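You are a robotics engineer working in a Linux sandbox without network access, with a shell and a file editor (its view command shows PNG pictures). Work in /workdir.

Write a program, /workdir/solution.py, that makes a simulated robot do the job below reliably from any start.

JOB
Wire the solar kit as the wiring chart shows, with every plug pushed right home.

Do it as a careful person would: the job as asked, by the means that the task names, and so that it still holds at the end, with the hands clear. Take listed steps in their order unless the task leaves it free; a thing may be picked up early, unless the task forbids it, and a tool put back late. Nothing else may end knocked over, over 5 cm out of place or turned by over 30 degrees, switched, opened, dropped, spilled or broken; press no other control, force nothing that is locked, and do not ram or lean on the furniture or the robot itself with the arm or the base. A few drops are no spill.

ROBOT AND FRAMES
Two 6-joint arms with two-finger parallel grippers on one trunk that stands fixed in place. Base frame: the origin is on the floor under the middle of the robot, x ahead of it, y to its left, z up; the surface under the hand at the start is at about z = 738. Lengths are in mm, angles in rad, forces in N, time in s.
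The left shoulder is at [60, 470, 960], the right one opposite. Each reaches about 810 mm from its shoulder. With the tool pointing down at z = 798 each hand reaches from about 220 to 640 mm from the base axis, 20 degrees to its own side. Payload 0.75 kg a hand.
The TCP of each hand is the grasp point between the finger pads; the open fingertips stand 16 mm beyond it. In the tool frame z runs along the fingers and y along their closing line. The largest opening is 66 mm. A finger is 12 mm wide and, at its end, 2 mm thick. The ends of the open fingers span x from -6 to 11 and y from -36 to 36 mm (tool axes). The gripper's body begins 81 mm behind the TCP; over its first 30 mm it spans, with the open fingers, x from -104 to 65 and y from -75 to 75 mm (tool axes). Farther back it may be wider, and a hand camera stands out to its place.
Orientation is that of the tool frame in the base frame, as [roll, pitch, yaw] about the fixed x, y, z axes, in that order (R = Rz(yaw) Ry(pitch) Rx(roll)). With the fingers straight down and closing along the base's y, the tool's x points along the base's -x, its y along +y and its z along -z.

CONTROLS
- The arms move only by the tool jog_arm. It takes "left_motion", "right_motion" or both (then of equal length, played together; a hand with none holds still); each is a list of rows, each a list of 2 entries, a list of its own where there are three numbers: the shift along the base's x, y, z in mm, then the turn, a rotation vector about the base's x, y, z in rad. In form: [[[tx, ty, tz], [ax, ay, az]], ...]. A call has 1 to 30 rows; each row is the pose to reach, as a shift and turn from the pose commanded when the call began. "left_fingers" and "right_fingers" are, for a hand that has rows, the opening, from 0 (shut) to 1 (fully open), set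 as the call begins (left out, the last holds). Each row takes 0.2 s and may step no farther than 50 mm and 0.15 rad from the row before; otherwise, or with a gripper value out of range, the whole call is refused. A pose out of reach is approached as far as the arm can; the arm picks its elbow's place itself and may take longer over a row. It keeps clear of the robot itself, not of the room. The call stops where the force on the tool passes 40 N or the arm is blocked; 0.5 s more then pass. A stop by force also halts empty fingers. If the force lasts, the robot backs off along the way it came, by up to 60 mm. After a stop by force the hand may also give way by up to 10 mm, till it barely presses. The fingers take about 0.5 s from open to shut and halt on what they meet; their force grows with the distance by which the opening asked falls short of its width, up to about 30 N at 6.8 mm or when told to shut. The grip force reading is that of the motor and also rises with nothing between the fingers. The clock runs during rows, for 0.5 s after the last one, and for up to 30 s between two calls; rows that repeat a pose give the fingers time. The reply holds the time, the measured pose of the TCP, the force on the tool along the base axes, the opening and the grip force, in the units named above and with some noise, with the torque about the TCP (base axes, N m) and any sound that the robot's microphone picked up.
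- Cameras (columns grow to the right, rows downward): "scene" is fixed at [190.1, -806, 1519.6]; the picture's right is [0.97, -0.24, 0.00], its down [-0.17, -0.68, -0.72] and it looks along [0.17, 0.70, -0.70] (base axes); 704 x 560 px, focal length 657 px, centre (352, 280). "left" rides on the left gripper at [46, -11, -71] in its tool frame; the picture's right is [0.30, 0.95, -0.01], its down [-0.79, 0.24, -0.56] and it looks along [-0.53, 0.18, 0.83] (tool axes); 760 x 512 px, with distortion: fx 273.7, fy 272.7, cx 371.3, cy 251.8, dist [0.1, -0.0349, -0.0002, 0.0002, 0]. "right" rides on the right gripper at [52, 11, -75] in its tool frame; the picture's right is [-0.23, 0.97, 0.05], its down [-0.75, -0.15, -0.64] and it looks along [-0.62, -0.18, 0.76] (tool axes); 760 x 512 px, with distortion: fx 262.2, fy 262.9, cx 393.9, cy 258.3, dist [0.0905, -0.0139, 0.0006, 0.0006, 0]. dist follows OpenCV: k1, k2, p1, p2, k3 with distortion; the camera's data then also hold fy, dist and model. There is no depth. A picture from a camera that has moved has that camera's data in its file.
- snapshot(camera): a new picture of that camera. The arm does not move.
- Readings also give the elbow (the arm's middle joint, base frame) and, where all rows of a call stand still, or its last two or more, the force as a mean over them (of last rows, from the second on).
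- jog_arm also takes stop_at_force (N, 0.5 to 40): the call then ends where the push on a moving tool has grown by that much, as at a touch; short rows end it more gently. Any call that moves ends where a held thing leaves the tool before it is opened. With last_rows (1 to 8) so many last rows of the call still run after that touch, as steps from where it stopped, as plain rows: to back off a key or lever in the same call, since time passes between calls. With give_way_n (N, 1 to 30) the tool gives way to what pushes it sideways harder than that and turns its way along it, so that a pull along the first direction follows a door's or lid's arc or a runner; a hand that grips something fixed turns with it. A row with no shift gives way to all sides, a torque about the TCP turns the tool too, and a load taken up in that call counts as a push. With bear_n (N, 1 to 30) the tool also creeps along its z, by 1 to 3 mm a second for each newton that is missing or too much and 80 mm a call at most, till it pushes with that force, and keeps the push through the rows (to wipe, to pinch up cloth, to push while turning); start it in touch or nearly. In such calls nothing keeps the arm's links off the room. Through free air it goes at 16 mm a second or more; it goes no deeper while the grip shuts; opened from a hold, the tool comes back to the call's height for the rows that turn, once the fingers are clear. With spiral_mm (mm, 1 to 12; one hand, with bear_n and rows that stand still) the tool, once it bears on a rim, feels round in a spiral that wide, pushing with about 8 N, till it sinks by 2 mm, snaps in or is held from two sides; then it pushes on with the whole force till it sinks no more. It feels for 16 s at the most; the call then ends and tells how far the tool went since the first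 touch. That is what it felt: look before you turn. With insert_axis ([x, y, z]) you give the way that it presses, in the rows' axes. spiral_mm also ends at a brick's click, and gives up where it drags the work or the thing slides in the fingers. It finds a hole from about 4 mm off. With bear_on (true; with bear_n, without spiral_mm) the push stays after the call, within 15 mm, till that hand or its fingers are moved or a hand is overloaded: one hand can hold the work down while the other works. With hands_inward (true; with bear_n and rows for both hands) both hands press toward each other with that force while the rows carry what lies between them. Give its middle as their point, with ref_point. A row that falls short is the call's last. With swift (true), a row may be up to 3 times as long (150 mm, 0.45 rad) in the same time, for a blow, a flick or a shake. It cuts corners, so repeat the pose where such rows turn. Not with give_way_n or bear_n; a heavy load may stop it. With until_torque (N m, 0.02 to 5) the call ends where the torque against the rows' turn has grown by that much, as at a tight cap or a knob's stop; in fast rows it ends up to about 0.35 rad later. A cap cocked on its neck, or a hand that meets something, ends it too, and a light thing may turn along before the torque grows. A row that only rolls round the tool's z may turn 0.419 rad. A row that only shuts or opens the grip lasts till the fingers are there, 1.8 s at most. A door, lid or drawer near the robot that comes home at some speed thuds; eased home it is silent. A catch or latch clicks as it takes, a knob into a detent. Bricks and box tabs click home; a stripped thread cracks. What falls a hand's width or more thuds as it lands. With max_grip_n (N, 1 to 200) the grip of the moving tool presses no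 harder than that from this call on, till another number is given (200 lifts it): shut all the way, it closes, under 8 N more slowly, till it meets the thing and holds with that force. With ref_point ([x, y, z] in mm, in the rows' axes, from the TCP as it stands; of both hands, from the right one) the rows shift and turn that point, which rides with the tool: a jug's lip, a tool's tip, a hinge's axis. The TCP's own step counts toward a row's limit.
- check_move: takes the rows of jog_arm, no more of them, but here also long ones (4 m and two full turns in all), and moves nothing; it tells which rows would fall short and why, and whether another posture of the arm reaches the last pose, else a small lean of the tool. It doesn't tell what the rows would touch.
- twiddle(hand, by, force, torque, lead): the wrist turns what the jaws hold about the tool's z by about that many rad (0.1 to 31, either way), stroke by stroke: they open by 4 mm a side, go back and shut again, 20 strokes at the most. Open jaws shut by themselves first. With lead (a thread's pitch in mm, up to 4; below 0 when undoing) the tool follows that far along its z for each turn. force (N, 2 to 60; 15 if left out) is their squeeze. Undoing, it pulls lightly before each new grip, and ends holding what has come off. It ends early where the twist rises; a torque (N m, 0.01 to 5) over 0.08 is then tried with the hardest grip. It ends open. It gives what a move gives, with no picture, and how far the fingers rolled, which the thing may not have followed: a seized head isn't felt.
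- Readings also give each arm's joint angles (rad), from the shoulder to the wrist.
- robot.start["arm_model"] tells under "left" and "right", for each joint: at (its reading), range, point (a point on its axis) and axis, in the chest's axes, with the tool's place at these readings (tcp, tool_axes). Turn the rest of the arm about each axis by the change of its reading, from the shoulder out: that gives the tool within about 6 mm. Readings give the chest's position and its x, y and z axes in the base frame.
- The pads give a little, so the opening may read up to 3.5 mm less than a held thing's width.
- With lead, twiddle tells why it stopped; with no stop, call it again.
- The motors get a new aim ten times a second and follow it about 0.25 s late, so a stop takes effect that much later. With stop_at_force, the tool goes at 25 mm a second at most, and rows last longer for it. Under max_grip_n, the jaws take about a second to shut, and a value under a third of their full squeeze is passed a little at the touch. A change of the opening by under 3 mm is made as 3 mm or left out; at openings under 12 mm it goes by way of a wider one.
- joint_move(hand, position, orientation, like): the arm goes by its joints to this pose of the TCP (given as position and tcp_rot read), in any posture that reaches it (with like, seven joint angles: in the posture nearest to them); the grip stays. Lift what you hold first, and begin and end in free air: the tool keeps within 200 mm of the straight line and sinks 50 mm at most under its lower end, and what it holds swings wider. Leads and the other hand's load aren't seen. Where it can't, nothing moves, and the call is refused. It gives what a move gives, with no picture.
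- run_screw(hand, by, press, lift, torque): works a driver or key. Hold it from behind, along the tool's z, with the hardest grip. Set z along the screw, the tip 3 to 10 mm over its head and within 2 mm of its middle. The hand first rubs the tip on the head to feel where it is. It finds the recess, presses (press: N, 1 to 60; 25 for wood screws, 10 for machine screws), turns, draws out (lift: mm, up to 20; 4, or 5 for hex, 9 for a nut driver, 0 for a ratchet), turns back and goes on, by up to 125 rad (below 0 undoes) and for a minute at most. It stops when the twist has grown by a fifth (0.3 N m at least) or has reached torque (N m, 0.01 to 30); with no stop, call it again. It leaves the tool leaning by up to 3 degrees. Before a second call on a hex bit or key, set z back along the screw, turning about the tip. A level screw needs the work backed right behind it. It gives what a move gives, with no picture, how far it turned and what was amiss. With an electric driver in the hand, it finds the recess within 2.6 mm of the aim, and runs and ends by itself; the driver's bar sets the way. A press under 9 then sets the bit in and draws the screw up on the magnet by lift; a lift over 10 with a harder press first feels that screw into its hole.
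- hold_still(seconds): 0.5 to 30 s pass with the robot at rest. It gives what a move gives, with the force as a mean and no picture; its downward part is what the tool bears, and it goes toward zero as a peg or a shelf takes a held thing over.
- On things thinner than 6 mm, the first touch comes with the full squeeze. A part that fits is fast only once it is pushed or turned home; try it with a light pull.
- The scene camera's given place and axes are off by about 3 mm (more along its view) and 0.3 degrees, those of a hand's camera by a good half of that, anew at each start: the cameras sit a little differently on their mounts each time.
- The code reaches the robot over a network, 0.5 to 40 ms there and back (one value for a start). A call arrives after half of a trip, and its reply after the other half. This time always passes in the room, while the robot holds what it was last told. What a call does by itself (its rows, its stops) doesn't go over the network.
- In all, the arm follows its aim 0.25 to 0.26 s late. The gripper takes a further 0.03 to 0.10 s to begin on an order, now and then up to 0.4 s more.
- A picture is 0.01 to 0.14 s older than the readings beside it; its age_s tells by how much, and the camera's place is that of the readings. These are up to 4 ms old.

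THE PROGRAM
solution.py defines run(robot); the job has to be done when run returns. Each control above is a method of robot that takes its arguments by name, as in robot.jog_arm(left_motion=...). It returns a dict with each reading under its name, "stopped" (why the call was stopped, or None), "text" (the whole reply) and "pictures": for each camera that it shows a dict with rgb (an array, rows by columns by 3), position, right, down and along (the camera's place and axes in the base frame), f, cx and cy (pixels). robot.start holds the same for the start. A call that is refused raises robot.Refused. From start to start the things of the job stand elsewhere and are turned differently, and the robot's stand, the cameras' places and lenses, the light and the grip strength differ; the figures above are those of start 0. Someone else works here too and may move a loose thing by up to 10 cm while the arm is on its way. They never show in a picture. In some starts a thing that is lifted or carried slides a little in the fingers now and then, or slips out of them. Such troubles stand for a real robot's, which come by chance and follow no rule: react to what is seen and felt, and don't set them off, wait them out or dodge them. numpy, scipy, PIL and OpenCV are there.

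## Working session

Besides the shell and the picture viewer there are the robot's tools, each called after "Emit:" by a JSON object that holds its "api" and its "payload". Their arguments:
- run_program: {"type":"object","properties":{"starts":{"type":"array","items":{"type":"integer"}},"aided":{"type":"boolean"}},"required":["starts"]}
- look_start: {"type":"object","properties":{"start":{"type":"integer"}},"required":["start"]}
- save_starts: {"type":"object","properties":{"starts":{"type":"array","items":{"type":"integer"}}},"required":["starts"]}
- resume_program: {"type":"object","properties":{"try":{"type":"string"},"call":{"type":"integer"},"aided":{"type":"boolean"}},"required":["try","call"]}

Start 0 reads:
time: 0.0
left_position: [287.3, 37.0, 1037.5]
left_tcp_rot: [3.121, -0.011, 3.136]
left_force: [-0.6, -0.6, -0.3]
left_torque: [-0.02, 0.02, 0.02]
left_width: 66.1
left_grasp_force: 0.1
left_joint angles: [1.087, 0.503, 0.0, 0.923, 0.0, 1.74, 1.082]
left_elbow: [152.0, 295.8, 1193.9]
right_position: [339.0, -245.2, 1099.3]
right_tcp_rot: [-3.129, -0.012, -3.142]
right_force: [0.1, 0.6, 0.0]
right_torque: [-0.02, -0.01, -0.02]
right_width: 66.1
right_grasp_force: 0.0
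right_joint angles: [0.679, 0.017, 0.0, 1.421, -0.002, 1.723, 0.679]
right_elbow: [110.0, -429.0, 1258.8]
chest position: [-0.1, 0.1, 959.9]
chest axes: [[1.0, -0.0004, 0.0], [0.0004, 1.0, 0.0], [0.0, 0.0, 1.0]]
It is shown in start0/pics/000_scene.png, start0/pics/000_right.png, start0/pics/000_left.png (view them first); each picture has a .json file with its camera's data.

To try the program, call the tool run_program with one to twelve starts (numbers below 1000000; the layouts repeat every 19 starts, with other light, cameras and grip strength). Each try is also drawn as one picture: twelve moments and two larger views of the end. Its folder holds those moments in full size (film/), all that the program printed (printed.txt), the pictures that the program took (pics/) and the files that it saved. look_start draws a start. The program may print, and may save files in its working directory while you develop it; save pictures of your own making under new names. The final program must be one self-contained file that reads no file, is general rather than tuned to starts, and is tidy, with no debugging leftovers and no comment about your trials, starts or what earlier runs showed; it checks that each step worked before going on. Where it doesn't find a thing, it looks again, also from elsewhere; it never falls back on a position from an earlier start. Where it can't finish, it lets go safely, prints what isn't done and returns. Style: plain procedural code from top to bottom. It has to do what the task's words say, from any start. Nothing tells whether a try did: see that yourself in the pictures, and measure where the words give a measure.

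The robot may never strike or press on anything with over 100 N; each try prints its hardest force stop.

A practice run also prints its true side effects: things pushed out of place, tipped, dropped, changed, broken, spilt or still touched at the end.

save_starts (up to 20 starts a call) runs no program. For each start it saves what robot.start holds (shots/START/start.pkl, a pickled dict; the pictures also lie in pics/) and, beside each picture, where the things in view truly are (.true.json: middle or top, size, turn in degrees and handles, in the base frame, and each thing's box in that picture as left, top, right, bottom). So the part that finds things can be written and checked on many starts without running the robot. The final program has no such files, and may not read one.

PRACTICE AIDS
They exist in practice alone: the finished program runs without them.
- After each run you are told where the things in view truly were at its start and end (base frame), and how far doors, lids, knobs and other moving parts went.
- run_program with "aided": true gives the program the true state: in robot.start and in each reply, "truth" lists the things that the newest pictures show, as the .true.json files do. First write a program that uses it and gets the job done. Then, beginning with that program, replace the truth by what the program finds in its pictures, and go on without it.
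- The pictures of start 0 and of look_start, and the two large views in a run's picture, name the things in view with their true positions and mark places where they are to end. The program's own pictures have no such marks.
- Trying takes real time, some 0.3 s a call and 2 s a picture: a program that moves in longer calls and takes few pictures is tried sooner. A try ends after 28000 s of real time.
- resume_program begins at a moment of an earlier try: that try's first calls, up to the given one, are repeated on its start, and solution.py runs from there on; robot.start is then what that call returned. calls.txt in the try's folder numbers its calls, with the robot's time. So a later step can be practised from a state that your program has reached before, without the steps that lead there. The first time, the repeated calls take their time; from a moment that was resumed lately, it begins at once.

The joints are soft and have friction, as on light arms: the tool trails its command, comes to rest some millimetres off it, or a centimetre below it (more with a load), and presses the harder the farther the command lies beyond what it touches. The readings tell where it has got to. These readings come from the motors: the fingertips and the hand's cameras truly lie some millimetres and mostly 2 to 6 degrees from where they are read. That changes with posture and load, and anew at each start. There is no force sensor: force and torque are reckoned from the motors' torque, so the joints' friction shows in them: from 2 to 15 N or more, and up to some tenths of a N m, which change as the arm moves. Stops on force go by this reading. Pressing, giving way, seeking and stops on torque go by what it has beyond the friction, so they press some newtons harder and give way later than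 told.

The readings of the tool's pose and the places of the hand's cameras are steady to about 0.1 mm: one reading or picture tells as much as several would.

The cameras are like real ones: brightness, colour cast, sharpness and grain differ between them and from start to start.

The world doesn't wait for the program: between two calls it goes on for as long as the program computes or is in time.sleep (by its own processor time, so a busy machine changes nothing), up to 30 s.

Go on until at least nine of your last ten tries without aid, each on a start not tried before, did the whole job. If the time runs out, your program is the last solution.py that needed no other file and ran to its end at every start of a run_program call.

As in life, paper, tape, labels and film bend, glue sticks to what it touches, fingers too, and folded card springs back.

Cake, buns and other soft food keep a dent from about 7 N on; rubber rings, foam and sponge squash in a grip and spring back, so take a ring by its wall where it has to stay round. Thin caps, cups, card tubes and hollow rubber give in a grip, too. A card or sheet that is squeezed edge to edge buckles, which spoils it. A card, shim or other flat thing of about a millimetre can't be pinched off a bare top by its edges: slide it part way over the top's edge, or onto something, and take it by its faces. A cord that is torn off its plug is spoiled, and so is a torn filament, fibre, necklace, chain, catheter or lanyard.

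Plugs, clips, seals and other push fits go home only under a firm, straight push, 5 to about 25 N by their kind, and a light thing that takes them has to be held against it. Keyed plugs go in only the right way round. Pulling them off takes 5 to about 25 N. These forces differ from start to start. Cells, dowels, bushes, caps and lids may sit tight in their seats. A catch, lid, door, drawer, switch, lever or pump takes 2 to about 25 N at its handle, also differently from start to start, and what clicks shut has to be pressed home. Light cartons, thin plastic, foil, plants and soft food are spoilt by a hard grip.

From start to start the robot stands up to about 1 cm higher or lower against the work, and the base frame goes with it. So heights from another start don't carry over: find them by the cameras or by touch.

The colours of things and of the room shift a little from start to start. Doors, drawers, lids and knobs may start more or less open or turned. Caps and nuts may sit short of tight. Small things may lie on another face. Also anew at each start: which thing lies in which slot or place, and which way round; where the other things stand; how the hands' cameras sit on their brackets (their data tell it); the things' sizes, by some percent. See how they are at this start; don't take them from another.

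```bash
cd /workdir; ls -laR . | head -50; cat start0/pics/*.json; nproc; free -g; python3 -c "import cv2, scipy, numpy; print(cv2.__version__, scipy.__version__, numpy.__version__)"
```

```text
.:
total 16
drwxr-xr-x  4 agent agent 4096 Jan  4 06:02 .
drwxr-xr-x 22 root  root  4096 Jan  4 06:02 ..
drwxr-xr-x  2 agent agent 4096 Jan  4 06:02 pics
drwxr-xr-x  3 agent agent 4096 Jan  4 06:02 start0

./pics:
total 8
drwxr-xr-x 2 agent agent 4096 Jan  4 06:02 .
drwxr-xr-x 4 agent agent 4096 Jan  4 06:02 ..

./start0:
total 12
drwxr-xr-x 3 agent agent 4096 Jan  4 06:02 .
drwxr-xr-x 4 agent agent 4096 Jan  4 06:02 ..
drwxr-xr-x 2 agent agent 4096 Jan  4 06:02 pics

./start0/pics:
total 1800
drwxr-xr-x 2 agent agent   4096 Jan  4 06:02 .
drwxr-xr-x 3 agent agent   4096 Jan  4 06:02 ..
-rw-r--r-- 1 agent agent    270 Jan  1  1970 000_left.json
-rw-r--r-- 1 agent agent 605680 Jan  1  1970 000_left.png
-rw-r--r-- 1 agent agent    275 Jan  1  1970 000_right.json
-rw-r--r-- 1 agent agent 597866 Jan  1  1970 000_right.png
-rw-r--r-- 1 agent agent    195 Jan  1  1970 000_scene.json
-rw-r--r-- 1 agent agent 617762 Jan  1  1970 000_scene.png
{"position": [242.3, 25.6, 1108.8], "right": [-0.2952, 0.9549, 0.0322], "down": [0.797, 0.2275, 0.5595], "along": [0.5269, 0.1909, -0.8283], "f": 273.7, "cx": 371.3, "cy": 251.8, "fy": 272.7, "dist": [0.1, -0.0349, -0.0002, 0.0002, 0], "model": "radial", "age_s": 0.137}{"position": [288.7, -232.3, 1173.8], "right": [0.2295, 0.9713, -0.0631], "down": [0.759, -0.138, 0.6362], "along": [0.6092, -0.1939, -0.7689], "f": 262.2, "cx": 393.9, "cy": 258.3, "fy": 262.9, "dist": [0.0905, -0.0139, 0.0006, 0.0006, 0], "model": "radial", "age_s": 0.107}{"position": [190.1, -806.0, 1519.6], "right": [0.9705, -0.241, 0.0], "down": [-0.168, -0.6768, -0.7168], "along":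 [0.1727, 0.6956, -0.6973], "f": 656.9, "cx": 352.0, "cy": 280.0, "age_s": 0.129}2
               total        used        free      shared  buff/cache   available
Mem:               3           0           3           0           0           3
Swap:              0           0           0
4.12.0 1.16.1 2.3.5
```

View /workdir/start0/pics/000_scene.png

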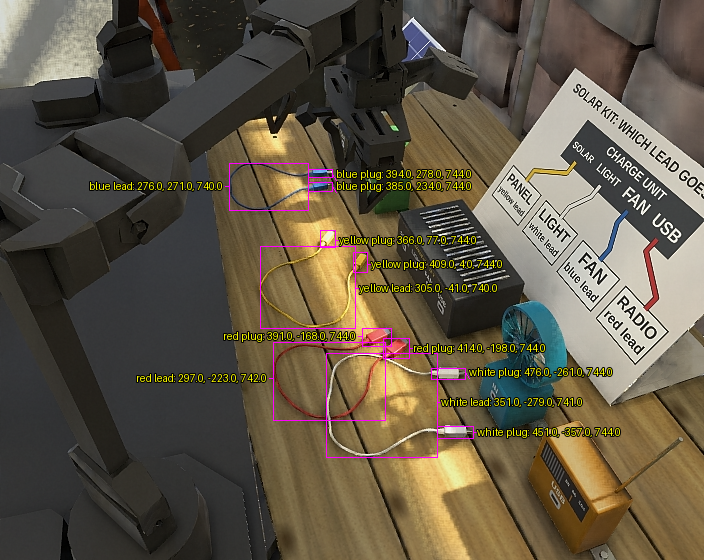

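View /workdir/start0/pics/000_right.png

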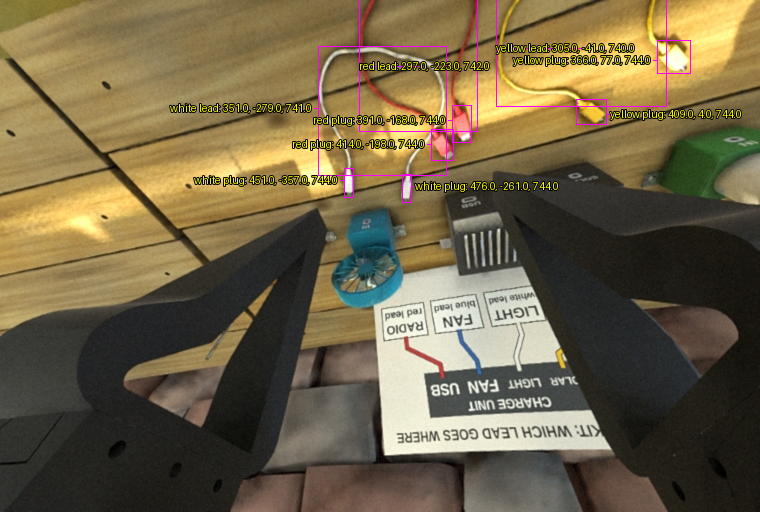

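View /workdir/start0/pics/000_left.png

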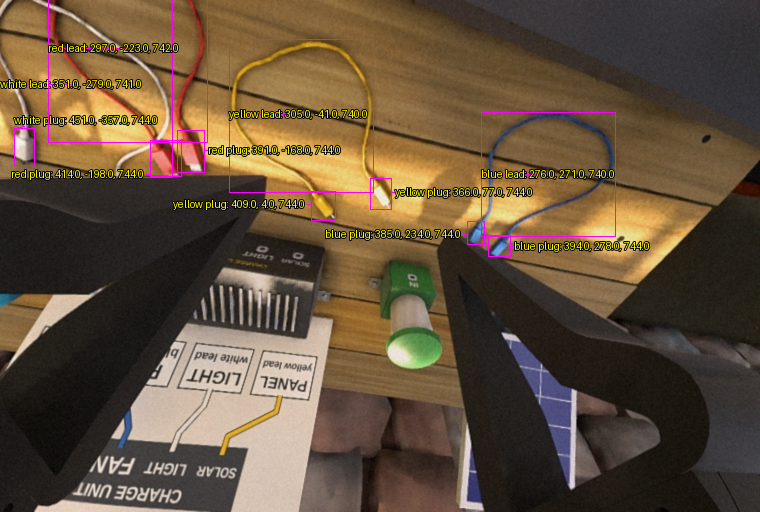

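Emit:
{"api": "save_starts", "payload": {"starts": [0,1,2,3,4,5,6,7,8,9,10,11,12,13,14,15,16,17,18]}}

```text
shots/0: start.pkl, pics/000_scene.true.json, pics/000_right.true.json, pics/000_left.true.json
shots/1: start.pkl, pics/000_scene.true.json, pics/000_right.true.json, pics/000_left.true.json
shots/2: start.pkl, pics/000_scene.true.json, pics/000_right.true.json, pics/000_left.true.json
shots/3: start.pkl, pics/000_scene.true.json, pics/000_right.true.json, pics/000_left.true.json
shots/4: start.pkl, pics/000_scene.true.json, pics/000_right.true.json, pics/000_left.true.json
shots/5: start.pkl, pics/000_scene.true.json, pics/000_right.true.json, pics/000_left.true.json
shots/6: start.pkl, pics/000_scene.true.json, pics/000_right.true.json, pics/000_left.true.json
shots/7: start.pkl, pics/000_scene.true.json, pics/000_right.true.json, pics/000_left.true.json
shots/8: start.pkl, pics/000_scene.true.json, pics/000_right.true.json, pics/000_left.true.json
shots/9: start.pkl, pics/000_scene.true.json, pics/000_right.true.json, pics/000_left.true.json
shots/10: start.pkl, pics/000_scene.true.json, pics/000_right.true.json, pics/000_left.true.json
shots/11: start.pkl, pics/000_scene.true.json, pics/000_right.true.json, pics/000_left.true.json
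shots/12: start.pkl, pics/000_scene.true.json, pics/000_right.true.json, pics/000_left.true.json
shots/13: start.pkl, pics/000_scene.true.json, pics/000_right.true.json, pics/000_left.true.json
shots/14: start.pkl, pics/000_scene.true.json, pics/000_right.true.json, pics/000_left.true.json
shots/15: start.pkl, pics/000_scene.true.json, pics/000_right.true.json, pics/000_left.true.json
shots/16: start.pkl, pics/000_scene.true.json, pics/000_right.true.json, pics/000_left.true.json
shots/17: start.pkl, pics/000_scene.true.json, pics/000_right.true.json, pics/000_left.true.json
shots/18: start.pkl, pics/000_scene.true.json, pics/000_right.true.json, pics/000_left.true.json
```

Emit:
{"api": "look_start", "payload": {"start": 1}}

```text
time: 0.0
left_position: [264.8, 118.5, 1089.5]
left_tcp_rot: [3.122, -0.012, 3.14]
left_force: [-0.5, 0.3, -0.4]
left_torque: [0.04, -0.03, -0.03]
left_width: 65.9
left_grasp_force: 0.0
left_joint angles: [1.042, 0.188, 0.0, 1.229, 0.002, 1.745, 1.04]
left_elbow: [118.0, 370.9, 1243.2]
right_position: [370.7, -190.6, 988.4]
right_tcp_rot: [-3.126, -0.017, -3.138]
right_force: [0.2, -1.0, 0.5]
right_torque: [0.0, -0.02, 0.0]
right_width: 65.9
right_grasp_force: 0.1
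right_joint angles: [0.731, 0.23, 0.0, 1.508, 0.002, 1.428, 0.728]
right_elbow: [154.0, -384.8, 1238.2]
chest position: [0.1, -0.1, 959.8]
chest axes: [[1.0, 0.0001, 0.0], [-0.0001, 1.0, 0.0], [0.0, 0.0, 1.0]]
pictures: runs/002_start1/pics/000_scene.png, runs/002_start1/pics/000_right.png, runs/002_start1/pics/000_left.png
```

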